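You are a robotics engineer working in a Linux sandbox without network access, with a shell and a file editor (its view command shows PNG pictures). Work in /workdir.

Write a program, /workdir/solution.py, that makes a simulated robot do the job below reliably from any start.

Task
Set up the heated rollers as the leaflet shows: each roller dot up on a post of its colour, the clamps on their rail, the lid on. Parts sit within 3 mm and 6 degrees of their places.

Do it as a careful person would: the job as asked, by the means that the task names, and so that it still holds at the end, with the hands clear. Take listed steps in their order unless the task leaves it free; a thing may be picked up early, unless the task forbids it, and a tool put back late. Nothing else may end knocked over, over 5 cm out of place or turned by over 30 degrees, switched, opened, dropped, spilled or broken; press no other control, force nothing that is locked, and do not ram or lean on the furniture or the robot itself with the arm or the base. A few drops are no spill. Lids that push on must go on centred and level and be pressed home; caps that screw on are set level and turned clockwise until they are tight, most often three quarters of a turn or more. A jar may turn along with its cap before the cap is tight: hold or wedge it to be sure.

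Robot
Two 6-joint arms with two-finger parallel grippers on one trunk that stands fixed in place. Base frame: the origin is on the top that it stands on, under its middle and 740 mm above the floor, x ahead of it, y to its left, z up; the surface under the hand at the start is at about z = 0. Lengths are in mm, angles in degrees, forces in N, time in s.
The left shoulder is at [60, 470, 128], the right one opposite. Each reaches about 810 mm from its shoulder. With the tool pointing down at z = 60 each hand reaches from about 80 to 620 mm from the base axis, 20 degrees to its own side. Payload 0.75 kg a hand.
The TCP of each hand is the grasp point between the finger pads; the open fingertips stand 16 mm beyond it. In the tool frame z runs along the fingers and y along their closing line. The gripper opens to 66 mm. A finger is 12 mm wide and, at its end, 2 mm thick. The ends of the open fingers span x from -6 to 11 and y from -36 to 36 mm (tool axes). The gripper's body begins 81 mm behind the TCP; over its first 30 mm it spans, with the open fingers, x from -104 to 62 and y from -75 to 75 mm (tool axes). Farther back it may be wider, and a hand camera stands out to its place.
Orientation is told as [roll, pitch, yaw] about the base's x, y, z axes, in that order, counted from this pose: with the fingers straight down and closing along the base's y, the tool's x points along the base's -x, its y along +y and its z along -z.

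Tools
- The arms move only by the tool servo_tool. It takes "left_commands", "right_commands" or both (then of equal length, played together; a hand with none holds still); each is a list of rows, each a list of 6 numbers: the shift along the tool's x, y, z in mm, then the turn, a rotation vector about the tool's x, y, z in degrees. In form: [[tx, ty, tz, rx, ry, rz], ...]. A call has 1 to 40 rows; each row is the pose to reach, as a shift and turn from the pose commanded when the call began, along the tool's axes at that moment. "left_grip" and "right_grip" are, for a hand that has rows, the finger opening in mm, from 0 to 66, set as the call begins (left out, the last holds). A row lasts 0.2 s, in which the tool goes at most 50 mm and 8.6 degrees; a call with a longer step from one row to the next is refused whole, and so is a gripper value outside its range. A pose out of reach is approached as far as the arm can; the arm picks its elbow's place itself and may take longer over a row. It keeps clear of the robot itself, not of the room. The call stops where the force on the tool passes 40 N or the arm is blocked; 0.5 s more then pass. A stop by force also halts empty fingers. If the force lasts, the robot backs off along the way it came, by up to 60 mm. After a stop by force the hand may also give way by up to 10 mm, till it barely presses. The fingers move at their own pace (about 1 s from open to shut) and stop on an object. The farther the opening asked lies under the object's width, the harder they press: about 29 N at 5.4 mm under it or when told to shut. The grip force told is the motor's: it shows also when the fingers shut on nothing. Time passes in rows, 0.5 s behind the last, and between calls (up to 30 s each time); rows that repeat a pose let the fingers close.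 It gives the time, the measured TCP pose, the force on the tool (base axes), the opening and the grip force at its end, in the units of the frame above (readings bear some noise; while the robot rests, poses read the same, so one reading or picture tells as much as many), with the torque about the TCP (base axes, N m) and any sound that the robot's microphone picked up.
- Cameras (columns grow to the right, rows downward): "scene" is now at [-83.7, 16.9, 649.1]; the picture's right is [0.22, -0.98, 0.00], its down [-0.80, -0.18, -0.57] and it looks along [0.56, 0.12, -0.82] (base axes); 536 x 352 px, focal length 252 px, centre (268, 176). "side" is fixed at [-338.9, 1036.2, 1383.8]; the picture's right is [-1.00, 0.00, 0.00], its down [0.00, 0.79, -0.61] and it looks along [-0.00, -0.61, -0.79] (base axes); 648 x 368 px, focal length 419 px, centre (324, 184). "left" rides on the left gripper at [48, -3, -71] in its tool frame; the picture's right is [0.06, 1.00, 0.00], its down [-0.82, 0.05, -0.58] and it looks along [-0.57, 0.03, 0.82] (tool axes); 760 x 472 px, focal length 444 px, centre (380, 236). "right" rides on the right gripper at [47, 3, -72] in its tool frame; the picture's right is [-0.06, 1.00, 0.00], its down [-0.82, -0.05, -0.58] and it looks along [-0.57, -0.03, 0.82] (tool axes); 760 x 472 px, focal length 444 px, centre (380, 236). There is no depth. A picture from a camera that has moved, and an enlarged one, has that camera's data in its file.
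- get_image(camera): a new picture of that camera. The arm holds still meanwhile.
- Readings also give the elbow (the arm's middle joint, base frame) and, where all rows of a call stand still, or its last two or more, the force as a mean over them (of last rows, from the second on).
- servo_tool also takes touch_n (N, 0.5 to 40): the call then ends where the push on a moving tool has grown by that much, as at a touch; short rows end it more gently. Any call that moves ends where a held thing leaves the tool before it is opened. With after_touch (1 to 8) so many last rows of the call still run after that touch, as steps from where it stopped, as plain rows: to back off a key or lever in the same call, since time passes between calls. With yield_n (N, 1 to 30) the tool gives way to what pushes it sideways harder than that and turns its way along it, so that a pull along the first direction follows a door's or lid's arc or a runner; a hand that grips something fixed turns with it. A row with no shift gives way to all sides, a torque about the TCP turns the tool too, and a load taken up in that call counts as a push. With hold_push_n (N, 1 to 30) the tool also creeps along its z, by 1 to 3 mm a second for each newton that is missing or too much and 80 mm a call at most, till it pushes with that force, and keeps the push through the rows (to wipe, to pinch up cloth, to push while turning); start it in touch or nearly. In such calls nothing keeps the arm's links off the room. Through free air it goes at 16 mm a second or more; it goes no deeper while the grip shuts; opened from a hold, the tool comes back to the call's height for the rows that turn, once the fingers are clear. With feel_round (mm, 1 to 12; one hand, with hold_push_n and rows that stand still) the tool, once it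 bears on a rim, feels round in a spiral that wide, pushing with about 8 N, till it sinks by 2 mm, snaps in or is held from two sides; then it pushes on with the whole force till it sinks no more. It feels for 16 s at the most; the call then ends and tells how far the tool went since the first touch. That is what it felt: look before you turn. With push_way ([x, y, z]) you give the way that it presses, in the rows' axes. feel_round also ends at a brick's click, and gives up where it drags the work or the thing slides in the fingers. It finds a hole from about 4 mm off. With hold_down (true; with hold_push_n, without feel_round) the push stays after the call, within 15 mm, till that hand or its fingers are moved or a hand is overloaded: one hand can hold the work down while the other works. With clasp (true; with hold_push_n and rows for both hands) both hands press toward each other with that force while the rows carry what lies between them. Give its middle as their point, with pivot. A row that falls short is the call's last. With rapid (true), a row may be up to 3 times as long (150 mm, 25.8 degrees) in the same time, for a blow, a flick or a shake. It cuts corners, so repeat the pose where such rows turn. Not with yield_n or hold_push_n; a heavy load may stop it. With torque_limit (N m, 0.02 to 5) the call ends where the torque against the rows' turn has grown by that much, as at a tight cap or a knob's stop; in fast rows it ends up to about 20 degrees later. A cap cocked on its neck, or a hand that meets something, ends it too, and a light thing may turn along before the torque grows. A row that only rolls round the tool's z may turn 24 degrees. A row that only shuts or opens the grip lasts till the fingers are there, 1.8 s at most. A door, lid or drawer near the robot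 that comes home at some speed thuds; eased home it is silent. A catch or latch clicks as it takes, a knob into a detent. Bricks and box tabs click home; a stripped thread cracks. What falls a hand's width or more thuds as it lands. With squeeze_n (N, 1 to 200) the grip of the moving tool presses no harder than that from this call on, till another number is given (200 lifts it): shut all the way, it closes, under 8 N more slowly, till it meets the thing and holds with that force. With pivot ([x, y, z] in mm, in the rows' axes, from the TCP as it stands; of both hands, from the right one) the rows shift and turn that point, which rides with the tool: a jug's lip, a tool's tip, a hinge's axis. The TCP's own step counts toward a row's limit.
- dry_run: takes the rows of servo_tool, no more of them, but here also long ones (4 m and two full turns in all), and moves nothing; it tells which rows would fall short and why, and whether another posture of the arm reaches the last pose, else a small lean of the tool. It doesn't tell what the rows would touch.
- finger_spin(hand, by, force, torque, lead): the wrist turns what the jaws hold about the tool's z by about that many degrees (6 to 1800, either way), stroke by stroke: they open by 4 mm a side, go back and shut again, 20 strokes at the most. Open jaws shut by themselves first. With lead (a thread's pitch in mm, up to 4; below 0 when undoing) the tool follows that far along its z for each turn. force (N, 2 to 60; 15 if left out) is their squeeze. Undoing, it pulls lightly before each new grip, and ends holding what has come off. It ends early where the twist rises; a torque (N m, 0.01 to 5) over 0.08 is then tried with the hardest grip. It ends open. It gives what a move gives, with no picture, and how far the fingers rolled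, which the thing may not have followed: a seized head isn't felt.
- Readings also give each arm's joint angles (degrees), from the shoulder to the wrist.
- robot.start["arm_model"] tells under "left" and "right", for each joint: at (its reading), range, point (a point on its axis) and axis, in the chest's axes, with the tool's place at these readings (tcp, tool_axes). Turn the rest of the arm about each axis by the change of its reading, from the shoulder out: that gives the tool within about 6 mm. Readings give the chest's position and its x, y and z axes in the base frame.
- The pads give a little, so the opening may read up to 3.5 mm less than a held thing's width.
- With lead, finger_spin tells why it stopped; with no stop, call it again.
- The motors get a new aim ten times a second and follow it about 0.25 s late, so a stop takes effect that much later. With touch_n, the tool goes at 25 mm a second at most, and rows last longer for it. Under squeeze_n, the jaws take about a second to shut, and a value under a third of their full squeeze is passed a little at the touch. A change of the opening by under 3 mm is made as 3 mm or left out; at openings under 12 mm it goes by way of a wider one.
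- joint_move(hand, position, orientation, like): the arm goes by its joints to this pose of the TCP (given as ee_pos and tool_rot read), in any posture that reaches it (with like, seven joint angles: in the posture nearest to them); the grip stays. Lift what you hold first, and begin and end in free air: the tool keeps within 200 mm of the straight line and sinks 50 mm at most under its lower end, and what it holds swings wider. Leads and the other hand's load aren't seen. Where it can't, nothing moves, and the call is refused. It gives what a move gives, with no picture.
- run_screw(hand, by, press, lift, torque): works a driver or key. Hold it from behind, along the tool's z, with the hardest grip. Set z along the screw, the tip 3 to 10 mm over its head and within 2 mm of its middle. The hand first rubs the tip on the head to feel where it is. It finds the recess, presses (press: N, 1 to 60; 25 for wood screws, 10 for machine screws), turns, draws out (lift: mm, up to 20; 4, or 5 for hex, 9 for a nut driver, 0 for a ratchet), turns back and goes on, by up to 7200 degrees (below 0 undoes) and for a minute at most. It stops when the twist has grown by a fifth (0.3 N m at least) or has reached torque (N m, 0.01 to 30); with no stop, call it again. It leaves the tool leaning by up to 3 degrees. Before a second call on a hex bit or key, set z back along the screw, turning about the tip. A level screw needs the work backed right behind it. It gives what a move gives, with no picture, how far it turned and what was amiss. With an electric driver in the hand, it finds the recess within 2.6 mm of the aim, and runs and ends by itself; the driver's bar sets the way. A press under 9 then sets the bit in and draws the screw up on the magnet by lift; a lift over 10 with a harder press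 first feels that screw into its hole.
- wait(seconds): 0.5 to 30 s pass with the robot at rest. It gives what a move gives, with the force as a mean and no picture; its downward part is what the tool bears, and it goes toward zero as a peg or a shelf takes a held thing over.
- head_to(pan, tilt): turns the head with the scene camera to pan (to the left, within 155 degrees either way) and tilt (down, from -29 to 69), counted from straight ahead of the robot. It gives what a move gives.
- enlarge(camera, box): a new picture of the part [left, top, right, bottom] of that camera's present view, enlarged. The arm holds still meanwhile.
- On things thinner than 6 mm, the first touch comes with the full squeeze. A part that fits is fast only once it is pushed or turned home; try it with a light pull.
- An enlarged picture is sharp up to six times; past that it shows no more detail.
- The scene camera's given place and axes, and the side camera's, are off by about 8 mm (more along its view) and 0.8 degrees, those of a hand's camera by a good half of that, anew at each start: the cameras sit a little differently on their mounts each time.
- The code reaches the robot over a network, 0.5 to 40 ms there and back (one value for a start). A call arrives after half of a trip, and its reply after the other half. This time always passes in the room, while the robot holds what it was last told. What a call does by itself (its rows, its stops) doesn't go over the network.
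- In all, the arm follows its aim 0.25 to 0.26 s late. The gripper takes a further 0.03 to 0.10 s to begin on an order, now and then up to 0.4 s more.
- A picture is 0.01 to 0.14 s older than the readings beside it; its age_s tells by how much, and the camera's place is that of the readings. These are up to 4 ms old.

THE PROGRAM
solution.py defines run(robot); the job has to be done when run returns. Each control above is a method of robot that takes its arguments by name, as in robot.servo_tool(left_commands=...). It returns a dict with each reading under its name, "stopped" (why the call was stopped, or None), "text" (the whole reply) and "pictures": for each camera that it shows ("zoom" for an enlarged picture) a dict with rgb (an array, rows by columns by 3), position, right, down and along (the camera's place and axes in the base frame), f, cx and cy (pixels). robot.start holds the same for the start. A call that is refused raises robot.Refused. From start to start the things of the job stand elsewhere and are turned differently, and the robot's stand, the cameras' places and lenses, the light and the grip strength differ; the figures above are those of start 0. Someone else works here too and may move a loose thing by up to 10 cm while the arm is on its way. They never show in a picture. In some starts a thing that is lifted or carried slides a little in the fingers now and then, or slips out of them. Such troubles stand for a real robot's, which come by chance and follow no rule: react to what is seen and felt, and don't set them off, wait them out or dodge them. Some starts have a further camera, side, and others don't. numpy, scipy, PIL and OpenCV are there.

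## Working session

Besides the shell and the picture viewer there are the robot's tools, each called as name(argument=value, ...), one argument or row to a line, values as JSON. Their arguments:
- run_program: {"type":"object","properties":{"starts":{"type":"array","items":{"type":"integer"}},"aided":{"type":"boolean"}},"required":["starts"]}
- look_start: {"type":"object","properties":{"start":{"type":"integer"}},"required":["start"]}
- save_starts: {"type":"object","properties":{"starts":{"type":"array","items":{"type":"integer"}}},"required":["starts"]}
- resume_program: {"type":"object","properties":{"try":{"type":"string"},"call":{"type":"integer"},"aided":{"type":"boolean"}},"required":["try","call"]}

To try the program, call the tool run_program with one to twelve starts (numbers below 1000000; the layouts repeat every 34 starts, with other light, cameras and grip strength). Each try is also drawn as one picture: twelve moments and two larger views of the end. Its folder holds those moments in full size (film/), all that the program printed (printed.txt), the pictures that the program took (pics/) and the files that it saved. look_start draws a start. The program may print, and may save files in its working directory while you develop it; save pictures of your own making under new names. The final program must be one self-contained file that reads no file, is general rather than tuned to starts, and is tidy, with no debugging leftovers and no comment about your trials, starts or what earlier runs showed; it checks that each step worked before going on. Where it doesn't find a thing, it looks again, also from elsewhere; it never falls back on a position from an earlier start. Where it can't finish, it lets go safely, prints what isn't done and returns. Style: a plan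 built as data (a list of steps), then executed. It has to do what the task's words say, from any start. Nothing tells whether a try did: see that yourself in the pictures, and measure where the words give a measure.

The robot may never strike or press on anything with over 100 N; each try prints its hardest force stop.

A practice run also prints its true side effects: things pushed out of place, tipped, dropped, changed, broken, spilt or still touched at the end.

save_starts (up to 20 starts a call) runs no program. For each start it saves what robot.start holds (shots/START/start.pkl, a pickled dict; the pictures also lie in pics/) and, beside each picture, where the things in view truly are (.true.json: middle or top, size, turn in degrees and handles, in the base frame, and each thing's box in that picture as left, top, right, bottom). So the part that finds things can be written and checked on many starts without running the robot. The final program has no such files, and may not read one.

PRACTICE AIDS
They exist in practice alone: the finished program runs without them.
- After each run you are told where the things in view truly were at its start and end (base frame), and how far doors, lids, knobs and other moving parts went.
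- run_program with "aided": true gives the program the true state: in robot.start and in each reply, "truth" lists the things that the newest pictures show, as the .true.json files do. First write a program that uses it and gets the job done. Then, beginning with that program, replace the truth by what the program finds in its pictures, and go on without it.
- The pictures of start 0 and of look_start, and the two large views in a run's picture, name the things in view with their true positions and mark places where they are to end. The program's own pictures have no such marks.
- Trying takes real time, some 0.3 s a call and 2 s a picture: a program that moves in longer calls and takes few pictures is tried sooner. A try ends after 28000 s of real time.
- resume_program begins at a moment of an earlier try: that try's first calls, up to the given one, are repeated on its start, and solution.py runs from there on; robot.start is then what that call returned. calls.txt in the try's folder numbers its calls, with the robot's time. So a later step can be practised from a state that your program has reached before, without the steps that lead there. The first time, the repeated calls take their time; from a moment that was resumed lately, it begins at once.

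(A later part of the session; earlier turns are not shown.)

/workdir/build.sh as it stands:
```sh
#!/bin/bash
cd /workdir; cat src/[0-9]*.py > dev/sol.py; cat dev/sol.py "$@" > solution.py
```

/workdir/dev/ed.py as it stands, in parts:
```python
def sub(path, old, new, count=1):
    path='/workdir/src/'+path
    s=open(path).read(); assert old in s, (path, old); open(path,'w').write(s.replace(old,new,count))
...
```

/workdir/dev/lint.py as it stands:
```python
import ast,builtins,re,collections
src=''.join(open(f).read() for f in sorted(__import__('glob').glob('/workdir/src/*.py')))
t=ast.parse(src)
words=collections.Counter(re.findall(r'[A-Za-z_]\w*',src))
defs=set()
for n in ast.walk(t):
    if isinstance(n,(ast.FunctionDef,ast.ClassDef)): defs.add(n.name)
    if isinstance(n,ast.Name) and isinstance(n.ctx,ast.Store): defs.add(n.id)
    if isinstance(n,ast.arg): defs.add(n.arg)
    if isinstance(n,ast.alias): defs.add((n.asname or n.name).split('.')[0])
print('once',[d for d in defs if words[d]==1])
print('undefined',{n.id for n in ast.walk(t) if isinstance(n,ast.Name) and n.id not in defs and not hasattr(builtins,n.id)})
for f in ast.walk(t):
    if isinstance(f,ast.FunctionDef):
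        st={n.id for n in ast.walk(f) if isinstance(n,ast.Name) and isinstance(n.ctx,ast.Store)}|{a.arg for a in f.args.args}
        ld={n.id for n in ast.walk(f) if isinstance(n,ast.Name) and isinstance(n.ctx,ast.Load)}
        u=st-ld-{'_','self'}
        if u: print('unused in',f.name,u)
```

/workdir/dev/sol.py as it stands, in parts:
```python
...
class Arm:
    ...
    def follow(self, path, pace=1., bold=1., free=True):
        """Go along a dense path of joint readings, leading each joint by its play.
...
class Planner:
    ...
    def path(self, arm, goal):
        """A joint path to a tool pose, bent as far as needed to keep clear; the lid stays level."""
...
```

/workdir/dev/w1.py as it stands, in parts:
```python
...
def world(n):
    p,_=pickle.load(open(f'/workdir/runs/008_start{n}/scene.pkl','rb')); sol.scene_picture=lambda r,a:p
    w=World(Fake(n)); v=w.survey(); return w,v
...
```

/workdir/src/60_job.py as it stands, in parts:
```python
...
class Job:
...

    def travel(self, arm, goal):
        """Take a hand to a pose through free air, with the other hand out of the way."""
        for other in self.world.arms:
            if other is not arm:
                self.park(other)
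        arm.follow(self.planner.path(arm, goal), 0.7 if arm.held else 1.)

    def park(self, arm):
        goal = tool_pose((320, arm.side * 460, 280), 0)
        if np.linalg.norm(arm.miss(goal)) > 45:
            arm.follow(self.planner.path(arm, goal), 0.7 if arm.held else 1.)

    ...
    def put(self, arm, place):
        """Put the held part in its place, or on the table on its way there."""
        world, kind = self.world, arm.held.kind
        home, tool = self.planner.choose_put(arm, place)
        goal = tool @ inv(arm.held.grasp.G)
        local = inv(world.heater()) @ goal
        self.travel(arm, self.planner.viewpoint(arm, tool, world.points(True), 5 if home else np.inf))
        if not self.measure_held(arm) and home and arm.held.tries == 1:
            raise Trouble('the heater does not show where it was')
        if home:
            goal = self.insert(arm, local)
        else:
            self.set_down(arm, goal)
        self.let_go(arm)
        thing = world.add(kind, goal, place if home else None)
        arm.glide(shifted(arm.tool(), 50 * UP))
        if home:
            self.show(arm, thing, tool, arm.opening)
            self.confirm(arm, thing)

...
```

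```bash
cd /workdir; cat src/40_world.py; cat dev/dbg.py; cat dev/t3.py
```

```text
# ---------------------------------------------------------------- what stands where

WORK_AREA = corners((50, 510), (-460, 290), (0, 70))
HEATER_SHAPE = [corners(*[(-half, half) for half in HEATER_HALF], (0, DECK_Z))]
BOXES = {'clamp': [(12.5, (14.5, 13, 12.5)), (32, (1.5, 10, 6))],
         'lid': [(LID_HEIGHT / 2, (*LID_HALF, LID_HEIGHT / 2)), (BAR_Z - 8, (*BAR_HALF[:2], 14))]}


@dataclass(eq=False)
class Thing:
    """A part at the pose T, or in its place on the heater.  sure is False while a roller's ends may be mixed up."""
    kind: str
    T: np.ndarray
    place: tuple = None
    sure: bool = True


class World:
    """What is known of the heater and the parts.

    The belief holds the errors of the arms and cameras, the heater's pose and the dot of each standing roller,
    which is counted in the heater's frame once the roller is in its place.
    """

    def __init__(self, robot):
        self.robot, self.belief = robot, Belief()
        self.arms = [Arm(robot, name, self.belief) for name in ('right', 'left')]
        self.belief.put('scene', np.zeros(6), SCENE_SIGMA)
        self.things, self.spots, self.refuted, self.leaflet_x = [], [], [], 500.

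    def heater(self, values=None):
        x, y, yaw = (values or self.belief)['heater']
        return flat(x, y, yaw * DEG)

    def seat(self, place):
        kind, x, y = place
        return self.heater() @ flat(x, y, 0, LEDGE_Z if kind == 'lid' else DECK_Z)

    def filled(self, place):
        return any(thing.place == place for thing in self.things)

    def loose(self, kind):
        """The loose things of a kind; if any are astray on the heater, only those, as they may be in the way."""
        things = [thing for thing in self.things if thing.kind == kind and not thing.place]
        return [thing for thing in things if self.floor(thing.T[:3, 3]) > FLOOR_Z] or things

    def where(self, thing):
        if thing in self.belief:
            return pose(self.landmark(thing) - ROLLER_HEIGHT * UP)
        return self.seat(thing.place) if thing.place else thing.T

    def floor(self, point):
        """The height of what lies under a point."""
        return DECK_Z if (np.abs(apply(inv(self.heater()), point)[:2]) < HEATER_HALF).all() else FLOOR_Z

    def add(self, kind, T, place=None, sure=True):
        thing = Thing(kind, T, place, sure)
        self.things.append(thing)
        if kind in ROLLER_RADIUS and place:
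            self.belief.put(thing, (*place[1:], DECK_Z + ROLLER_HEIGHT), (1.5, 1.5, 0.3))
        elif kind in ROLLER_RADIUS and sure and T[2, 2] > 0.98:
            self.belief.put(thing, apply(T, ROLLER_HEIGHT * UP), (20, 20, 2.5))
        return thing

    def remove(self, thing):
        self.things.remove(thing)
        self.belief.drop(thing)

    # Landmarks are the rings of the free posts and the dots of the standing rollers.

    def landmarks(self, on_heater):
        dots = [thing for thing in self.things if thing in self.belief and bool(thing.place) == on_heater]
        return dots + [post for post in POSTS if on_heater and not self.filled(post)]

    def landmark(self, owner, values=None):
        if owner in POSTS:
            return apply(self.heater(values), (*owner[1:], DECK_Z))
        dot = (values or self.belief)[owner]
        return apply(self.heater(values), dot) if owner.place else dot

    def points(self, on_heater):
        return np.array([self.landmark(owner) for owner in self.landmarks(on_heater)]).reshape(-1, 3)

    def match(self, view, marks, on_heater, gate):
        """The marks that belong to known landmarks, by their owners."""
        owners = self.landmarks(on_heater)
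        if not owners or not marks:
            return {}
        points = np.array([self.landmark(owner) for owner in owners])
        seen = np.array([[complex(*view.on_level(mark.pixel, point[2])[:2]) for point in points] for mark in marks])
        alike = np.array([[mark.colour == owner[0] and mark.ring if owner in POSTS else
                           mark.colour == owner.kind and 0.7 < mark.radius / view.scale(point) / DOT_RADIUS < 1.4
                           for owner, point in zip(owners, points)] for mark in marks])
        pairs = match_points(seen, points[:, 0] + 1j * points[:, 1], alike, gate, max(4., gate / 5))
        return {owners[j]: marks[i] for i, j in pairs}

    def register(self, view, sensor, camera, found, limit=np.inf):
        """Correct the belief and the view's camera by the marks found, if they fit within limit pixels.

        camera gives the camera's pose for the sensor's errors.  The marks that were used are returned.
        """
        self.belief.put('jitter', np.zeros(6), np.multiply(JITTER_SIGMA, 0.2 if sensor == 'scene' else 1))
        pixels = np.array([mark.pixel for mark in found.values()])

        def misses(values):
            points = [self.landmark(owner, values) for owner in found]
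            return (view.project(points, nudge(camera(values[sensor]), values['jitter'])) - pixels) / PIXEL_SIGMA

        names = [sensor, 'jitter', 'heater'] + [owner for owner in found if owner not in POSTS]
        used = found if found and self.belief.correct(names, misses, limit / PIXEL_SIGMA) else {}
        view.camera = nudge(camera(self.belief[sensor]), self.belief['jitter'])
        return used

    def view(self, arm):
        picture = arm.picture()
        view = View(picture, arm.camera(self.belief[arm.name]), arm.gain)
        view.black_out(arm.lens.silhouette([finger_shape(arm.opening, side) for side in (1, -1)], np.eye(4), 22) > 0)
        return view

    def look(self, arm):
        """A picture by an arm's camera, and the landmarks that it shows."""
        view = self.view(arm)
        marks = find_rings(view, self.belief['heater'], 170) + find_dots(view)
        gate = max(11., 50. / (1 + len(arm.views)))
        found = self.match(view, marks, True, gate)
        strays = [mark for mark in marks if mark.ring and all(mark is not other for other in found.values())]
        drift = np.median([np.linalg.norm(view.on_level(mark.pixel, point[2]) - point)
                           for owner, mark in found.items() for point in [self.landmark(owner)]] or [0])
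        if len(found) < max(1 + (drift > 3.5) if arm.calibrated() else 4, 3 * len(strays)):
            found = {}
        elif arm.calibrated() and drift > 3.5:
            self.belief.loosen('heater', (4, 4, 2))
        if found or arm.calibrated():
            found.update(self.match(view, marks, False, gate))
        found = self.register(view, arm.name, arm.camera, found, np.inf if arm.calibrated() else 0.6)
        if len(found) >= 4:
            arm.views.append(arm.tool())
        return view, found, marks

    def find_heater(self, view, marks):
        """Put the heater where its posts best explain the rings and dots."""
        marks = [mark for mark in marks if mark.colour]
        seen = np.array([complex(*view.on_level(mark.pixel, DECK_Z + ROLLER_HEIGHT * (not mark.ring))[:2])
                         for mark in marks])
        posts = np.array([complex(x, y) for _, x, y in POSTS])
        alike = np.array([[mark.colour == post[0] for post in POSTS] for mark in marks])
        best, best_score = None, 0
        for (i, j), (k, m) in itertools.combinations(np.argwhere(alike), 2):
            if abs(posts[j] - posts[m]) > 75 and abs(abs((seen[i] - seen[k]) / (posts[j] - posts[m])) - 1) < 0.05:
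                spin = (seen[i] - seen[k]) / (posts[j] - posts[m])
                centre = seen[i] - spin * posts[j]
                gap = np.where(alike, np.abs(seen[:, None] - centre - spin * posts), np.inf).min(0)
                score = np.maximum(1 - (gap / 5) ** 2, 0).sum()
                if score > best_score:
                    best, best_score = np.array([centre.real, centre.imag, np.angle(spin) / DEG]), score
        if best_score < 6:
            raise Trouble('the heater is not to be seen')
        if 'heater' not in self.belief or (np.abs(wrap(best - self.belief['heater'], 360)) > (2.5, 2.5, 1)).any():
            self.belief.put('heater', best, (30, 30, 5))

    def add_standing(self, view, marks):
        """Add the standing rollers whose dots are not yet accounted for."""
        for mark in marks:
            dots = [self.landmark(thing) for thing in self.things if thing in self.belief]
            known = any(np.linalg.norm(view.on_level(mark.pixel, dot[2]) - dot) < 9 for dot in dots)
            if known or mark.ring or not mark.colour:
                continue
            high = view.on_level(mark.pixel, DECK_Z + ROLLER_HEIGHT)
            posts = [post for post in POSTS if post[0] == mark.colour and not self.filled(post)
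                     and np.linalg.norm((high - self.seat(post)[:3, 3])[:2]) < 4]
            top = (DECK_Z if posts else self.floor(high)) + ROLLER_HEIGHT
            if stands_at(view, mark, top):
                self.add(mark.colour, pose(view.on_level(mark.pixel, top) - ROLLER_HEIGHT * UP), *posts)

    def shapes(self, without=None):
        return ([(SHAPES[thing.kind], self.where(thing)) for thing in self.things if thing is not without]
                + [(SHAPES[arm.held.kind], arm.tool() @ inv(arm.held.grasp.G)) for arm in self.arms if arm.held])

    def hide_behind(self, view, kind, T):
        """Black out the things of a kind where they show beside one at T, lest their edges be taken for its own."""
        beside = view.silhouette(SHAPES[kind], T, 4) == 0
        for thing in self.things:
            if thing.kind == kind:
                view.rgb[beside & (view.silhouette(SHAPES[kind], self.where(thing), 3) > 0)] = 0

    def missing(self, kind):
        held = [arm.held.kind for arm in self.arms if arm.held]
        return [place[0] for place in PLACES].count(kind) - (held + [thing.kind for thing in self.things]).count(kind)

    def add_by_colour(self, view, kind):
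        """Add the things of a kind that are still missing where patches of its colour have their shape."""
        if self.missing(kind) <= 0:
            return
        others = self.shapes() + [(HEATER_SHAPE, self.heater())] * (kind == 'lid')
        patches = view.mask(kind)
        for shape, T in others:
            patches &= 1 - view.silhouette(shape, T, 3)
        patches = cv2.morphologyEx(patches, cv2.MORPH_OPEN, np.ones((3, 3)))
        count, _, stats, centres = cv2.connectedComponentsWithStats(patches)
        candidates = []
        for i in range(1, count):
            point = view.on_level(centres[i], FLOOR_Z + 20)
            large = stats[i, cv2.CC_STAT_AREA] / view.scale(point) ** 2 > (8000 if kind == 'lid' else 150)
            if large and -20 < point[0] < 560 and abs(point[1]) < 650:
                floor = 0. if kind == 'lid' else self.floor(view.on_level(centres[i], DECK_Z + 15))
                T, fit = recognise(view, kind, view.on_level(centres[i], floor + 20), floor, others)
                middle = apply(T, MIDDLES[kind])
                doubts = sum(np.linalg.norm(middle - spot) < 15 for spot in self.refuted)
                candidates.append((fit - 0.15 * doubts, T, middle))
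        added = []
        for fit, T, middle in sorted(candidates, key=lambda candidate: -candidate[0]):
            if fit > 0.3 and self.missing(kind) > 0 and all(np.linalg.norm(middle - other) > 20 for other in added):
                if kind == 'lid':
                    small = view.crop(middle, 220, 260)
                    T, _ = fit_shape(small, kind, T, pose(middle), (6, 6, 0.5, 0.2, 0.2, 4), (6, 3))
                self.add(kind, T, sure=kind not in ROLLER_RADIUS)
                added.append(middle)

    def refine(self, thing, view):
        """Measure a loose thing anew in a close view."""
        kind, middle = thing.kind, apply(thing.T, MIDDLES[thing.kind])
        if kind == 'lid':
            T, agree = fit_shape(view, kind, thing.T, pose(middle), (6, 6, 1, 0.3, 0.3, 4), (24, 12, 6, 3))
        else:
            others, floor = self.shapes(thing), self.floor(middle)
            guess, _ = recognise(view, kind, middle, floor, others)
            if kind in ROLLER_RADIUS and guess[:3, 2] @ thing.T[:3, 2] < 0:
                guess = guess @ END_OVER_END
            sigma = (8, 8, 8, 12, 12, 12) if floor > FLOOR_Z else (4, 4, 3 if kind == 'clamp' else 0.6, 5, 5, 10)
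            T, agree = max((fit_shape(view, kind, start, pose(apply(start, MIDDLES[kind])), sigma, (10, 6, 3))
                            for start in (guess, thing.T)), key=lambda fit: fit[1])
            if cover(view, kind, T, others) < LEAST_COVER:
                agree = 0
        if agree < 30:
            self.refuted.append(middle)
            raise Trouble(f'a {kind} part is not where it was')
        if kind in ROLLER_RADIUS:
            thing.sure &= T[:3, 2] @ thing.T[:3, 2] > 0.8
        thing.T = T

    def sits_in(self, place, view):
        """Whether a close view shows a clamp in that place."""
        kind, seat = place[0], self.seat(place)
        T, agree = fit_shape(view, kind, seat, seat, (2, 2, 0.2, 0.3, 0.3, 3), (6, 3))
        off = inv(seat) @ T
        return (agree >= 35 and cover(view, kind, T) > 0.55
                and np.linalg.norm(off[:3, 3]) < 2.8 and np.linalg.norm(turn_of(off)) < 5 * DEG)

    def find_spots(self, view):
        """Bare spots of the table, where a part can be set down to be taken anew."""
        heater = view.silhouette(HEATER_SHAPE, self.heater())
        self.spots = []
        for spot in corners(np.arange(110, 440, 25), np.arange(-300, 160, 25), [0]):
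            pixels = view.project(spot + np.array([circle(radius) for radius in range(2, 32, 2)]))
            rgb = cv2.blur(view.sample(pixels), (3, 3))
            yellow = np.subtract(*chroma(rgb))
            if (view.shows(pixels).all() and not heater[tuple(pixels.astype(int).T[::-1])].any()
                    and 0.16 < yellow.min() and yellow.max() < 0.5 and rgb.sum(-1).min() > 0.7 * rgb.sum(-1).max()):
                self.spots.append(spot)

    def scene(self, area, pan=0, tilt=56):
        """A sharp view of an area by the scene camera, and that camera's pose as a function of its errors."""
        self.robot.head_to(pan=pan, tilt=tilt)
        picture = scene_picture(self.robot, area)

        def camera(errors):
            return camera_pose(picture) @ nudge(np.eye(4), errors)

        return View(picture, camera(self.belief['scene']), white_balance(picture)), camera

    def take_stock(self, view, marks):
        self.add_standing(view, marks)
        for kind in (*ROLLER_RADIUS, 'clamp', 'lid'):
            self.add_by_colour(view, kind)

    def survey(self):
        """Find the heater and all loose things anew with the scene camera."""
        view, camera = self.scene(WORK_AREA)
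        marks = find_rings(view, (290, 40), 300) + find_dots(view)
        for thing in [thing for thing in self.things if not thing.place]:
            self.remove(thing)
        self.find_heater(view, marks)
        self.register(view, 'scene', camera, self.match(view, marks, True, 15))
        self.take_stock(view, marks)
        self.register(view, 'scene', camera, self.match(view, marks, False, 5))
        self.find_spots(view)
        self.leaflet_x = max(self.leaflet_x, apply(self.heater(), HEATER_SHAPE[0])[:, 0].max() + 20)

    def solids(self, without=None):
        """All that a hand keeps clear of."""
        solids = [(pose((300, 0, -100)), (900, 900, 100), 0),
                  (pose((self.leaflet_x, -30, 0), ry(17 * DEG)) @ pose((50, 0, 100)), (50, 280, 200), 0),
                  column(np.eye(4), 48, 0, 700), column(np.eye(4), 66, 0, 50)]
        solids += [column(flat(*arm.chain.shoulder[:2], 0), radius, 0, high) for arm in self.arms
                   for radius, high in ((108, 85), (66, 165))]
        if 'heater' in self.belief:
            solids += [(self.heater() @ pose(DECK_Z / 2 * UP), (*HEATER_HALF, DECK_Z / 2), 0),
                       (self.heater() @ pose((BAYS[0][1], 0, RAIL_Z - 9)), (14, 64, 9), 0)]
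            solids += [column(self.seat(place), POST_RADIUS[place[0]], 0, POST_Z - DECK_Z)
                       for place in POSTS if not self.filled(place)]
        for thing in self.things:
            if thing is not without:
                T = self.where(thing)
                if thing.kind in ROLLER_RADIUS:
                    solids.append(column(T, ROLLER_RADIUS[thing.kind], 0, ROLLER_HEIGHT))
                else:
                    solids += [(T @ pose(middle * UP), half, 0) for middle, half in BOXES[thing.kind]]
        return solids


# ======== development wrapper
import pickle, time, sys, traceback, os
np.set_printoptions(precision=1, suppress=True, linewidth=200)
LOG = open('trace.txt', 'w')
class Rec:
    def __init__(s, robot): s.r=robot; s.start=robot.start; s.Refused=robot.Refused; s.log=[]; s.n=0; s.last=robot.start
    def __getattr__(s,n):
        def f(**k):
            r=getattr(s.r,n)(**k); s.n+=1
            if 'time_s' in r: s.last=r
            s.log.append((n,k,dict(r,pictures={c:{a:b for a,b in p.items() if a!='rgb'} for c,p in r.get('pictures',{}).items()})))
            if 'sound' in r.get('text','').lower() or 'heard' in r.get('text','').lower(): say('SOUND',[l for l in r['text'].split('\n') if 'ound' in l or 'heard' in l])
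            if 'leant' in r.get('text',''): say('LEANT',[l for l in r['text'].split('\n') if 'leant' in l]); print('LEANT')
            return r
        return f
REC=None; FITS=[]
def say(*a): print('[%d %.0fs]'%(REC.n,REC.last['time_s']),*a,file=LOG,flush=True)
def hook(owner,name,after=None,before=None):
    old=getattr(owner,name) if owner else globals()[name]
    def new(*a,**k):
        if before: before(*a,**k)
        r=old(*a,**k)
        if after: after(r,*a,**k)
        return r
    if owner: setattr(owner,name,new)
    else: globals()[name]=new
def lean(T): return float(angle_between(T[:3,2],-UP))
hook(Arm,'glide',lambda r,a,*p,**k: say('   glide',a.name[0],'z%.0f'%p[-1][2,3],'miss',a.miss(p[-1]),'rot',turn_of(a.tool()@inv(p[-1]))/DEG,'F',np.array(REC.last[a.name+'_force'])))
hook(Arm,'grip',lambda r,a,o: say('   grip',o,'->',a.opening,REC.last[a.name+'_grasp_force']))
hook(Job,'travel',lambda r,j,a,g: say('  travel',a.name[0],g[:3,3],'lean %.0f'%lean(g),'q',np.round(a.q/DEG),'miss',a.miss(g)))
def _look(r,w,a):
    v,found,marks=r
    e=[np.linalg.norm(v.project(w.landmark(o))-m.pixel) for o,m in found.items()] or [0]
    say('  look',a.name[0],'marks',len(marks),'found',len(found),'heater',len(set(found)&set(w.landmarks(True))),'res %.1f/%.1f'%(np.median(e),max(e)),'jit',w.belief['jitter'],'H',w.belief['heater'])
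hook(World,'look',_look)
def _fit(r,view,kind,T,frame,sigma,reaches=None):
    d=inv(frame)@r[0]@inv(T)@frame
    say('  fit',kind,'agree',r[1],'d',d[:3,3],turn_of(d)/DEG,'at',apply(r[0],MIDDLES[kind]))
    FITS.append((REC.n,kind,T,r[0],[(v.camera,v.f,v.centre,v.size) for v in [view]]))
QUIET=[False]
def _fit2(r,*a):
    if QUIET[0] is False: _fit(r,*a)
    else: QUIET[0].append((r,a))
hook(None,'fit_shape',_fit2)
_mh=Job.measure_held
def _measure(j,arm):
    QUIET[0]=[]
    try: return _mh(j,arm)
    finally:
        fits,QUIET[0]=QUIET[0],False
        if fits:
            k=int(np.argmax([f[0][1]*(1.2 if i==0 else 1) for i,f in enumerate(fits)]))
            if k: say('  SLIP',SLIPS[k],'first',fits[0][0][1])
            _fit(fits[k][0],*fits[0][1])
Job.measure_held=_measure
hook(Arm,'feel',lambda r,a: say('   FEEL',[l[-22:] for l in REC.last['text'].split('\n') if 'first touch' in l],str(REC.last['stopped'])[30:90],a.tool()[:3,3],'F',np.array(REC.last[a.name+'_force'])))

hook(Planner,'choose_pick',lambda r,p,place,*a: say(' PICK',place,r[1].name[0],'at',p.world.where(r[0])[:3,3],'lean %.0f'%lean(r[3]),'w',r[2].width))
hook(Planner,'choose_put',lambda r,p,arm,place: say(' PUT',place,'home' if r[0] else 'table',r[1][:3,3],'lean %.0f'%lean(r[1])))
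hook(World,'survey',lambda r,w,*a,**k: say('SURVEY H',w.belief['heater'],'missing',{k:w.missing(k) for k in SHAPES if w.missing(k)},'scene',w.belief['scene'],[(t.kind,t.T[:3,3]) for t in w.things if t not in w.belief and not t.place]))
_init=Trouble.__init__
def _tr(s,*a): say('TROUBLE',*a); _init(s,*a)
Trouble.__init__=_tr
hook(None,'cover',lambda r,v,kind,*a: say('   cover %.2f'%r))
def _g(r,view,joint):
    rgb = cv2.blur(view.sample(view.project(joint[:, None] + np.arange(-5, 14, 0.5)[:, None] * UP)), (3, 1))
    pink = np.add(*chroma(rgb))
    beside = np.minimum(np.maximum.accumulate(pink, 1), np.maximum.accumulate(pink[:, ::-1], 1)[:, ::-1])
    say('  GAPES',r,np.where(rgb.max(-1).min(1) > 3,((beside - pink > 0.12) & (rgb.max(-1) > 40)).sum(1) / 2,-1)[::2],'depth %.2f'%np.median((beside-pink).max(1)))
def _p(path,p,arm,goal):
    room=clearance(arm.tool(path),p.balls(arm),p.world.solids())
    if room.min()<min(room[0]-3,room[-1]-3,15) or (arm.held and arm.held.kind=='lid'): say('  PATH room %.0f ends %.0f %.0f fold %.0f'%(room.min(),room[0],room[-1],path[:,2].min()/DEG))
hook(Planner,'path',_p)
hook(None,'gapes',_g)
hook(Arm,'relax',lambda r,a: say('   relax',a.tool()[:3,3],'F',np.array(REC.last[a.name+'_force'])))
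_att=Job.attempt
def _attempt(j,action):
    def act():
        try: action()
        except Trouble: raise
        except Exception: traceback.print_exc(file=LOG); raise
    return _att(j,act)
Job.attempt=_attempt
_print=print
def print(*a,**k):
    if 'file' in k: return _print(*a,**k)
    _print('[%d]'%REC.n,*[str(x).replace('Trouble: ','')[:110] for x in a])
_run=run
def run(robot):
    global REC
    REC=Rec(robot); t0=time.time()
    try: _run(REC)
    except Exception: traceback.print_exc(file=LOG); print('EXC',traceback.format_exc()[-120:])
    print('calls',REC.n,'sim %.0f real %.0f'%(REC.last['time_s'],time.time()-t0))
    pickle.dump((REC.log,FITS),open('log.pkl','wb')); LOG.close()
from p1 import *
def trace(name,side,a,b):
    log=pickle.load(open(f'/workdir/runs/{name}/log.pkl','rb'))[0]; _,ch=data(name,side)
    rd=lambda r: ch.inverse(pose(r[side+'_ee_pos'],Rotation.from_euler('xyz',r[side+'_tool_rot'],degrees=True).as_matrix()@TOOL_DOWN))
    C=None
    for n in range(b,a-1,-1):
        nm,k,r=log[n-1]
        if nm!='servo_tool' or side+'_commands' not in k: continue
        q=rd(r)
        if C is None: C=ch.forward(q-SAG_PER_NM*weight_torques(q))
        print(n,'q',(q/DEG).round(),'slack',((ch.inverse(C)-q+SAG_PER_NM*weight_torques(q))/DEG).round(1),'dz %.1f'%(C-ch.forward(q))[2,3],r[side+'_force'],[l[:90] for l in r['text'].split('\n') if not l.startswith(('left','right','time','chest','head'))])
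        x=np.array(k[side+'_commands'][-1]); C=C@inv(pose(x[:3],turn(x[3:]*DEG)))
trace('039_start28','right',451,467); trace('039_start62','right',415,427)
```

```bash
cd /workdir; for r in 039_start28 039_start62; do echo == $r; grep -n "PICK ('lid" runs/$r/trace.txt | head -3; awk '/PICK \(.lid/{f=1} f' runs/$r/trace.txt | cut -c1-190 | tail -42; done; cd dev; python t3.py 2>&1 | cut -c1-200
```

```text
== 039_start28
537:[420 677s]  PICK ('lid', 0.0, 0.0) l at [454.4 443.5   0.1] lean 0 w 13.6
552:[436 715s]  PICK ('lid', 0.0, 0.0) l at [453.3 441.8   2.4] lean 0 w 13.6
567:[449 743s]  PICK ('lid', 0.0, 0.0) r at [150. 180.   0.] lean 45 w 13.6
[437 724s]    glide l z126 miss [ 0.6 -1.2  3.4] rot [ 0.1 -0.3  0.2] F [ 0.2 -0.1  0.9]
[438 724s]    cover 0.90
[439 726s]    glide l z108 miss [-0.5  0.4  1.6] rot [-0.1 -0.4 -0.3] F [ 0.9 -0.3  2.4]
[440 727s]    grip 0 -> 13.6 28.2
[441 729s]    glide l z240 miss [-1.2  0.7  1.9] rot [-0.1 -0.5 -0.1] F [-3.8  0.  -4.4]
[444 730s]   fit lid agree 111 d [ 0.1  1.4 -0.5] [ 0.1 -0.6 -0. ] at [453.2 442.4 188.9]
[444 730s]  PUT ('lid', 0.0, 0.0) table [150.3 179.  104.6] lean 0
[444 730s]   PATH room 30 ends 60 60 fold 79
[445 736s]   travel l [150.3 179.  239.6] lean 0 q [-74. -10.  99.   3.  92.   2.] miss [ 1.5  0.5 -1.2]
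[445 736s]   PATH room 42 ends 60 43 fold 99
[446 738s]    glide l z121 miss [-1.1  0.   1.8] rot [-0.1 -0.2  0.3] F [ 1.   0.4 -0.8]
[447 740s]    glide l z104 miss [0.1 0.1 2.7] rot [-0.1 -0.1  0. ] F [-0.7  2.5  9.4]
[448 741s]    grip 37.6 -> 37.6 0.0
[449 743s]    glide l z184 miss [-0.3 -0.9  3.8] rot [-0.2 -0.   0.1] F [-0.5  0.5 -1.9]
[449 743s]  PICK ('lid', 0.0, 0.0) r at [150. 180.   0.] lean 45 w 13.6
[451 751s]   travel r [224.1 -85.1 159.2] lean 60 q [  48.   -1.  126.   76.   48. -111.] miss [-0.8  0.2 -1. ]
[452 752s]    grip 37.6 -> 37.4 0.0
[453 752s]   look r marks 1 found 1 heater 1 res 0.0/0.0 jit [ 0. -0. -0. -0. -0. -0.] H [ 339.9  -20.9 -161.5]
[453 752s]   fit lid agree 55 d [-0.6  1.2  2.1] [-0.1 -0.1  0.4] at [149.4 181.2  54.6]
[453 752s]  PICK ('lid', 0.0, 0.0) r at [149.5 181.2   2.1] lean 45 w 13.6
[454 757s]    glide r z126 miss [ 1.  -1.4  6.5] rot [0.5 0.3 0.2] F [0.4 1.1 1.9]
[455 757s]    cover 0.88
[456 759s]    glide r z108 miss [ 2.7  1.1 -0.8] rot [-0.  -0.1 -0. ] F [0.6 0.6 1.1]
[457 760s]    glide r z108 miss [ 1.4  0.2 -2.1] rot [-0.4  0.  -0.1] F [1.5 3.5 0.2]
[458 761s]    grip 0 -> 13.5 28.3
[459 764s]    glide r z237 miss [ 3.   0.2 -3.8] rot [-1.1 -0.6 -0.2] F [-1.2 -9.4 -5.8]
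[463 765s]   fit lid agree 120 d [-0.7  1.4  0.9] [ 0.  -0.2 -0.1] at [151.7 179.6 184.5]
[463 765s]  PUT ('lid', 0.0, 0.0) home [337.  -21.9 142.4] lean 45
[463 765s]   PATH room 25 ends 59 25 fold 38
[464 770s]   travel r [337.  -21.9 237.4] lean 45 q [ 71.  15.  81. -41.  60.  66.] miss [ -0.    2.3 -17.4]
[465 771s]    glide r z219 miss [ 0.6  0.7 -0. ] rot [ 0.1 -0.1 -0.1] F [ 1.8  5.5 -1.1]
[466 773s]    glide r z194 miss [ 0.3 -0.7  1.8] rot [ 0.3 -0.3  0. ] F [ 0.2  1.4 -0.4]
[467 774s]    glide r z164 miss [-0.3  0.5  2.7] rot [0.  0.1 0. ] F [ 0.3 -0.3 -0.9]
[468 778s]    glide r z140 miss [ 1.9 -1.3  3.3] rot [ 0.6 -0.1 -0.3] F [-2.1 -6.4  0.2]
[469 779s]    relax [338.3 -21.3 143.2] F [-1.   0.2 -1.7]
[470 781s]    grip 37.6 -> 37.5 0.0
[471 782s]    glide r z194 miss [ 0.4 -0.2  1.9] rot [ 0.3 -0.2  0.1] F [ 0.7  0.2 -2.9]
[472 784s]   travel r [156.  -97.9 153.8] lean 20 q [ 85.  -1. 108. -20.  62.  62.] miss [ 1.4 -0.7  0.7]
[473 784s]   GAPES False [0. 0. 0. 0. 0. 0. 0. 0. 0. 0. 0. 0. 0. 0. 0.] depth 0.05
[474 788s]   travel r [ 385.8 -164.2  141.7] lean 30 q [ 33.  12.  95.  29.  66. -85.] miss [-0.9  1.   0.4]
[475 788s]   GAPES False [0. 0. 0. 0. 0. 0. 0. 0. 0. 0. 0. 0. 0. 0. 0.] depth 0.04
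[476 790s]    glide r z153 miss [-0.2 -0.4 -0.4] rot [0.1 0.6 0. ] F [-0.4  0.4 -2.4]
== 039_start62
495:[381 618s]  PICK ('lid', 0.0, 0.0) l at [455.2 444.5   0.1] lean 0 w 13.6
510:[397 656s]  PICK ('lid', 0.0, 0.0) l at [453.5 441.9   1.6] lean 0 w 13.6
526:[411 685s]  PICK ('lid', 0.0, 0.0) r at [150. 180.   0.] lean 45 w 13.6
[398 665s]    glide l z126 miss [ 0.  -0.8  1.4] rot [ 0.1 -0.1  0.1] F [ 0.5 -0.4  1.7]
[399 665s]    cover 0.94
[400 667s]    glide l z108 miss [1.2 0.  0. ] rot [-0.1 -0.1 -0.4] F [-0.2 -1.   1.7]
[401 668s]    grip 0 -> 13.6 24.9
[402 670s]    glide l z241 miss [ 1.4 -0.1 -4.4] rot [ 0.2  0.4 -0.2] F [-4.   0.4 -5.3]
[405 671s]   fit lid agree 120 d [-1.1  0.8 -1.3] [ 0.1 -0.9  0.1] at [455.  442.9 181.8]
[405 671s]  PUT ('lid', 0.0, 0.0) table [151.  176.3 105.8] lean 0
[405 671s]   PATH room 32 ends 60 60 fold 70
[406 677s]   travel l [151.  176.3 240.8] lean 0 q [-73.  -9.  99.   3.  92.   1.] miss [ 1.8  1.  -0.5]
[406 677s]   PATH room 42 ends 60 43 fold 99
[407 679s]    glide l z122 miss [0.2 0.2 0.5] rot [ 0.1 -0.1  0.1] F [-0.5  0.1  0.1]
[408 681s]    glide l z105 miss [-0.3 -0.   6.3] rot [-0.2 -0.1  0.1] F [-1.3  4.4 17.1]
[409 682s]    glide l z105 miss [ 0.8 -1.4  5. ] rot [-0.9 -0.3  0.2] F [-1.3  6.2 25.8]
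[410 683s]    grip 37.6 -> 37.6 0.0
[411 685s]    glide l z180 miss [-0.9 -0.7 11.4] rot [-0.8 -0.2 -0. ] F [ 0.6 -0.4 -2.7]
[411 685s]  PICK ('lid', 0.0, 0.0) r at [150. 180.   0.] lean 45 w 13.6
[413 693s]   travel r [223.7 -85.3 159.5] lean 60 q [  47.   -1.  125.   76.   48. -111.] miss [ 1.5 -0.6 -2.8]
[414 694s]    grip 37.6 -> 37.4 0.1
[415 694s]   look r marks 0 found 0 heater 0 res 0.0/0.0 jit [0. 0. 0. 0. 0. 0.] H [ 338.7  -20.2 -161.3]
[415 694s]   fit lid agree 61 d [-0.9  0.3  2.6] [ 0.  -0.1  0.7] at [149.1 180.3  55.1]
[415 694s]  PICK ('lid', 0.0, 0.0) r at [149.2 180.3   2.6] lean 45 w 13.6
[416 699s]    glide r z127 miss [ 0.1 -1.6  5.1] rot [ 0.1  0.1 -0. ] F [0.6 0.7 1.5]
[417 699s]    cover 0.88
[418 701s]    glide r z109 miss [ 0.7  1.3 -0.4] rot [ 0.   0.1 -0.1] F [0.2 1.2 1.4]
[419 702s]    grip 0 -> 13.6 24.9
[420 705s]    glide r z239 miss [ 3.   0.4 -4.9] rot [-0.7 -0.1 -0.3] F [-2.4 -9.2 -5.2]
[423 706s]   fit lid agree 119 d [ 1.1  1.  -0. ] [ 0.   0.8 -0.8] at [150.7 180.1 182.5]
[423 706s]  PUT ('lid', 0.0, 0.0) home [336.9 -20.7 144.2] lean 45
[423 706s]   PATH room 25 ends 59 25 fold 38
[424 711s]   travel r [336.9 -20.7 239.2] lean 45 q [ 72.  15.  81. -41.  60.  66.] miss [ -0.3   1.2 -11. ]
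[425 712s]    glide r z221 miss [-0.6 -0.3  0.9] rot [ 0.1  0.1 -0. ] F [ 1.5  5.6 -1.9]
[426 714s]    glide r z196 miss [ 0.2 -0.2  4.3] rot [ 0.6 -0.1 -0.1] F [-0.3 -0.2 -0.2]
[427 715s]    glide r z166 miss [ 1.3 -0.6 -1.1] rot [-0.1 -0.2 -0.3] F [-0.5  0.5 -0.1]
[428 719s]    glide r z142 miss [ 2.5 -1.2  4.5] rot [ 0.1 -0.2  0.1] F [-2.  -7.5  1. ]
[429 720s]    relax [338.8 -19.9 146.1] F [-0.2 -1.3 -1.6]
[430 721s]    grip 37.6 -> 37.6 0.1
[431 723s]    glide r z197 miss [ 0.3 -0.1  0.4] rot [ 0.1 -0.1  0.2] F [ 0.8  0.3 -2.8]
[432 725s]   travel r [154.9 -97.2 154.1] lean 20 q [ 85.  -1. 107. -20.  62.  62.] miss [1.5 0.4 2.1]
[433 725s]   GAPES False [0. 0. 0. 0. 0. 0. 0. 0. 0. 0. 0. 0. 0. 0. 0.] depth 0.05
[434 729s]   travel r [ 384.5 -163.4  142. ] lean 30 q [ 32.  12.  96.  29.  66. -85.] miss [ 0.9 -1.7 -0.4]
[435 729s]   GAPES False [0. 0. 0. 0. 0. 0. 0. 0. 0. 0. 0. 0. 0. 0. 0.] depth 0.05
[436 730s]    glide r z153 miss [ 0.5  0.1 -1.1] rot [-0.   0.1  0. ] F [-0.3  0.8 -1.6]
467 q [ 72.  14.  95. -49.  48.  79.] slack [ 0. -0.  0.  0.  0. -0.] dz 12.1 [0.3, -0.3, -0.9] []
466 q [ 71.  12.  93. -47.  51.  75.] slack [-0.5 -0.  -0.5  0.4  0.4 -0.5] dz 14.8 [0.2, 1.4, -0.4] []
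465 q [ 71.  11.  89. -44.  54.  71.] slack [-0.5 -1.4 -0.3  0.   0.2 -0.2] dz 26.4 [1.8, 5.5, -1.1] []
464 q [ 71.  15.  81. -41.  60.  66.] slack [-0.5 -1.2 -0.5 -0.1  0.5 -0. ] dz 27.3 [2.0, 5.7, -2.0] []
459 q [ 77.  40.  38.  20.  63. -31.] slack [-0.7  0.8 -2.1  0.6  0.3  0.5] dz 25.0 [-1.2, -9.4, -5.8] []
458 q [ 77.  40.  64.  31.  40. -47.] slack [ 0.1 -0.6 -0.  -0.2  0.1  0.9] dz 26.0 [2.1, 4.4, 0.8] []
457 q [ 77.  40.  63.  30.  40. -47.] slack [ 0.1 -0.5  0.1  0.1  0.1  0.9] dz 24.6 [1.5, 3.5, 0.2] []
456 q [ 77.  40.  63.  30.  40. -47.] slack [ 0.1  0.5 -0.3 -0.3  0.4  0.9] dz 14.4 [0.6, 0.6, 1.1] []
454 q [ 77.  38.  62.  30.  42. -45.] slack [-0.2  1.1 -1.1 -0.4  0.6  0.8] dz 13.2 [0.4, 1.1, 1.9] []
452 q [  48.   -1.  126.   76.   48. -111.] slack [-0.4  0.1 -0.1  0.2  0.5  0.6] dz 8.4 [1.3, -1.1, 1.4] []
451 q [  48.   -1.  126.   76.   48. -111.] slack [-0.4  0.1 -0.1  0.2  0.6  0.6] dz 8.0 [0.6, 0.2, 1.1] []
427 q [ 71.  14.  96. -50.  47.  80.] slack [ 0.  0.  0. -0. -0.  0.] dz 12.1 [-0.5, 0.5, -0.1] []
426 q [ 71.  12.  92. -46.  51.  75.] slack [-0.5  0.2  0.1 -0.5  0.   0.6] dz 11.1 [-0.3, -0.2, -0.2] []
425 q [ 72.  11.  89. -44.  54.  71.] slack [-0.5 -1.4  0.1 -0.5 -0.1  0.7] dz 25.1 [1.5, 5.6, -1.9] []
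424 q [ 72.  15.  81. -41.  60.  66.] slack [-0.5 -1.5  0.  -0.4  0.3  0.6] dz 26.8 [1.3, 5.9, -0.2] []
420 q [ 77.  40.  39.  21.  62. -32.] slack [-0.6  0.4 -1.8  0.2  0.1  0.9] dz 27.3 [-2.4, -9.2, -5.2] []
419 q [ 77.  40.  64.  31.  40. -48.] slack [-0.1  0.4 -0.2 -0.2 -0.2  0.7] dz 16.4 [0.4, -2.3, 0.6] []
418 q [ 77.  40.  64.  31.  40. -47.] slack [-0.1  0.5 -0.2  0.2  0.   0.3] dz 15.0 [0.2, 1.2, 1.4] []
416 q [ 77.  38.  63.  29.  42. -45.] slack [-0.1  0.8 -0.6  0.2  0.   0.4] dz 14.6 [0.6, 0.7, 1.5] []
```

```bash
cd /workdir; for r in runs/03[3-9]_*; do [ -f $r/trace.txt ] && grep -A2 "PUT ('lid'.*home" $r/trace.txt | grep travel | sed "s|^|$(basename $r) |" | cut -c1-150; done; grep -h "heater does not show" -B6 -A3 runs/039_start29/trace.txt runs/039_start63/trace.txt | cut -c1-170
```

```text
034_start104 [425 667s]   travel l [330.4 106.8 240.7] lean 0 q [-54.  20.  61.   1. 100.  28.] miss [ 0.   1.5 -0.3]
034_start105 [417 665s]   travel l [336.5 -33.2 240.6] lean 35 q [-72.  41.  32.  35.  93. -62.] miss [ 0.4 -1.7  3.4]
034_start106 [562 914s]   travel l [298.6 131.9 241.1] lean 5 q [-54.  12.  72.   1.  98. -71.] miss [ 2.1 -0.1 -3.6]
034_start107 [512 846s]   travel l [312.8 110.4 240.9] lean 0 q [-55.  16.  66.   0.  98. -69.] miss [ 1.6  1.8 -0. ]
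034_start108 [404 570s]   travel l [322.3  -8.4 240.9] lean 20 q [-67.  36.  34.  16. 100. -57.] miss [-1.3 -2.6  5.1]
034_start109 [518 845s]   travel l [358.8 116.1 240.8] lean 0 q [-51.  23.  56.   3. 102. -86.] miss [ 1.7  0.3 -1.4]
034_start110 [468 751s]   travel l [280.6  33.3 240.4] lean 0 q [-63.  29.  45.  -2. 104.  84.] miss [ 2.1 -0.1  1.3]
034_start111 [498 790s]   travel l [301.6  41.  240.9] lean 5 q [-60.  27.  48.  -5. 101.  32.] miss [-4.8 -2.6  2.4]
034_start112 [521 870s]   travel l [314.6  53.4 240.5] lean 5 q [-61.  30.  43.   8. 106.  88.] miss [ 4.1 -0.5  1. ]
034_start113 [384 573s]   travel l [283.9  38.9 239.5] lean 0 q [-64.  29.  46.   1. 104. -69.] miss [-3.2 -1.4  0.9]
034_start115 [415 601s]   travel l [344.6 -47.6 240. ] lean 45 q [-74.  42.  33.  42.  91. -72.] miss [-3.3 -2.1  2.6]
034_start117 [488 776s]   travel l [320.1  49.6 239.6] lean 4 q [-57.  27.  49.  -1. 100.  25.] miss [ 2.9  0.9 -2.2]
039_start28 [464 770s]   travel r [337.  -21.9 237.4] lean 45 q [ 71.  15.  81. -41.  60.  66.] miss [ -0.    2.3 -17.4]
039_start29 [510 857s]   travel l [348.1  84.7 240. ] lean 0 q [-54.  28.  48.   2. 105.  41.] miss [ 0.4 -0.7 -0.5]
039_start55 [522 896s]   travel l [324.1  93.9 240.1] lean 5 q [-52.  21.  58.  -7. 101. -87.] miss [1.3 0.2 0.7]
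039_start56 [559 933s]   travel l [338.2  35.3 238.6] lean 5 q [-60.  36.  34.   5. 105. -50.] miss [ 2.5 -1.7 -0.2]
039_start57 [551 947s]   travel l [337.5 108.  240.5] lean 0 q [-52.  20.  61.  -0. 100. -84.] miss [ 2.1  1.5 -0. ]
039_start58 [469 773s]   travel l [333.1  19.3 240.4] lean 10 q [-55.  30.  44.  -8.  99.  26.] miss [ 0.2  1.5 -0.1]
039_start60 [549 894s]   travel l [271.9  68.6 240.1] lean 0 q [-61.  19.  61.  -2.  99. -37.] miss [ 0.5 -0.8  0.7]
039_start61 [424 652s]   travel l [307.6  12.8 239.5] lean 10 q [-64.  35.  36.   9. 106. -63.] miss [-0.4  0.3  2. ]
039_start62 [424 711s]   travel r [336.9 -20.7 239.2] lean 45 q [ 72.  15.  81. -41.  60.  66.] miss [ -0.3   1.2 -11. ]
039_start63 [511 853s]   travel l [347.9  84.4 240.5] lean 0 q [-54.  28.  47.   2. 106.  41.] miss [0.2 0.5 2.4]
[102 187s]    glide r z141 miss [-1.5  0.9 -1.5] rot [-0.1  0.9  0.2] F [-0.6 -0.2 -3. ]
[102 187s]  PUT ('purple', 0.0, 43.9) home [391.2  81.8 106.5] lean 30
[103 191s]   travel r [351.6 -31.6 171.5] lean 30 q [58. 14. 87. -6. 49.  4.] miss [-0.4 -0.5  0.7]
[104 191s]   look r marks 2 found 0 heater 0 res 0.0/0.0 jit [0. 0. 0. 0. 0. 0.] H [348.4  87.7 -96.2]
[104 191s]    cover 0.90
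[104 191s]   fit purple agree 244 d [-0.7  0.   1.4] [-0.4 -0.7  0.1] at [352.  -31.6 146.1]
[104 191s] TROUBLE the heater does not show where it was
[105 193s]    glide r z192 miss [-0.5  0.9 -2.7] rot [-0.3  0.2  0.2] F [ 0.2 -0.9 -3.3]
[114 199s]   fit lid agree 113 d [-3.9  1.4 -0.2] [-0.1  0.1  1.7] at [357.7 450.2  52.3]
[114 199s] SURVEY H [348.4  87.7 -96.2] missing {} scene [-2.8 -2.   2.6 -0.6  0.   0.9] [('clamp', array([ 343. , -381.7,    2. ])), ('clamp', array([ 142.4, -364.2,    
--
[108 197s]    glide r z142 miss [-2.1  0.1 -0.1] rot [0.1 0.5 0.2] F [-0.7 -0.3 -3.6]
[108 197s]  PUT ('purple', 0.0, 43.9) home [389.8  79.8 106.9] lean 30
[109 201s]   travel r [349.7 -33.5 171.9] lean 30 q [58. 14. 87. -6. 49.  5.] miss [ 0.5 -0.4 -1.4]
[110 201s]   look r marks 1 found 0 heater 0 res 0.0/0.0 jit [0. 0. 0. 0. 0. 0.] H [348.   87.2 -96.4]
[110 201s]    cover 0.91
[110 201s]   fit purple agree 237 d [ 0.2 -0.   0.5] [-0.4 -0.3  0. ] at [352.7 -31.6 142.9]
[110 201s] TROUBLE the heater does not show where it was
[111 203s]    glide r z194 miss [ 0.5  1.  -0.1] rot [-0.5  0.2  0.4] F [ 0.1 -0.5 -2.7]
[120 209s]   fit lid agree 105 d [-2.9  1.2 -0.1] [-0.1  0.2  1.6] at [359.3 449.6  52.4]
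[120 209s] SURVEY H [348.   87.2 -96.4] missing {} scene [ 3.1 -1.9 -5.7  0.3 -0.  -0.2] [('clamp', array([ 341.8, -383.2,    2. ])), ('clamp', array([ 399.8, -382.9,    
```

```bash
cd /workdir; cp -r src dev/bak/src_039; cd dev; cat ed.py; python - <<'E'
from ed import *
sub('60_job.py','''    def travel(self, arm, goal):
        """Take a hand to a pose through free air, with the other hand out of the way."""
        for other in self.world.arms:
            if other is not arm:
                self.park(other)
        arm.follow(self.planner.path(arm, goal), 0.7 if arm.held else 1.)
''','''    def travel(self, arm, goal):
        """Take a hand to a pose through free air, with the other hand out of the way.

        The lid passes close over the rollers, so it goes in stages, each of which corrects its height.
        """
        for other in self.world.arms:
            if other is not arm:
                self.park(other)
        for stage in np.array_split(self.planner.path(arm, goal), 4 if arm.held and arm.held.kind == 'lid' else 1):
            arm.follow(stage, 0.7 if arm.held else 1.)
''')
sub('60_job.py',"'the heater does not show where it was'","'no ring or dot on the heater shows where it should'")
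E
cd ..; ./build.sh dev/dbg.py; cd dev; python lint.py
```

```text
def sub(path, old, new, count=1):
    path='/workdir/src/'+path
    s=open(path).read(); assert old in s, (path, old); open(path,'w').write(s.replace(old,new,count))
def between(path, start, end, new):
    """replace from start up to (not including) end"""
    path='/workdir/src/'+path
    s=open(path).read(); i=s.index(start); j=s.index(end,i+1) if end else len(s); open(path,'w').write(s[:i]+new+s[j:])
once ['__getitem__', '__contains__']
undefined {'refusal', 'trouble'}
```

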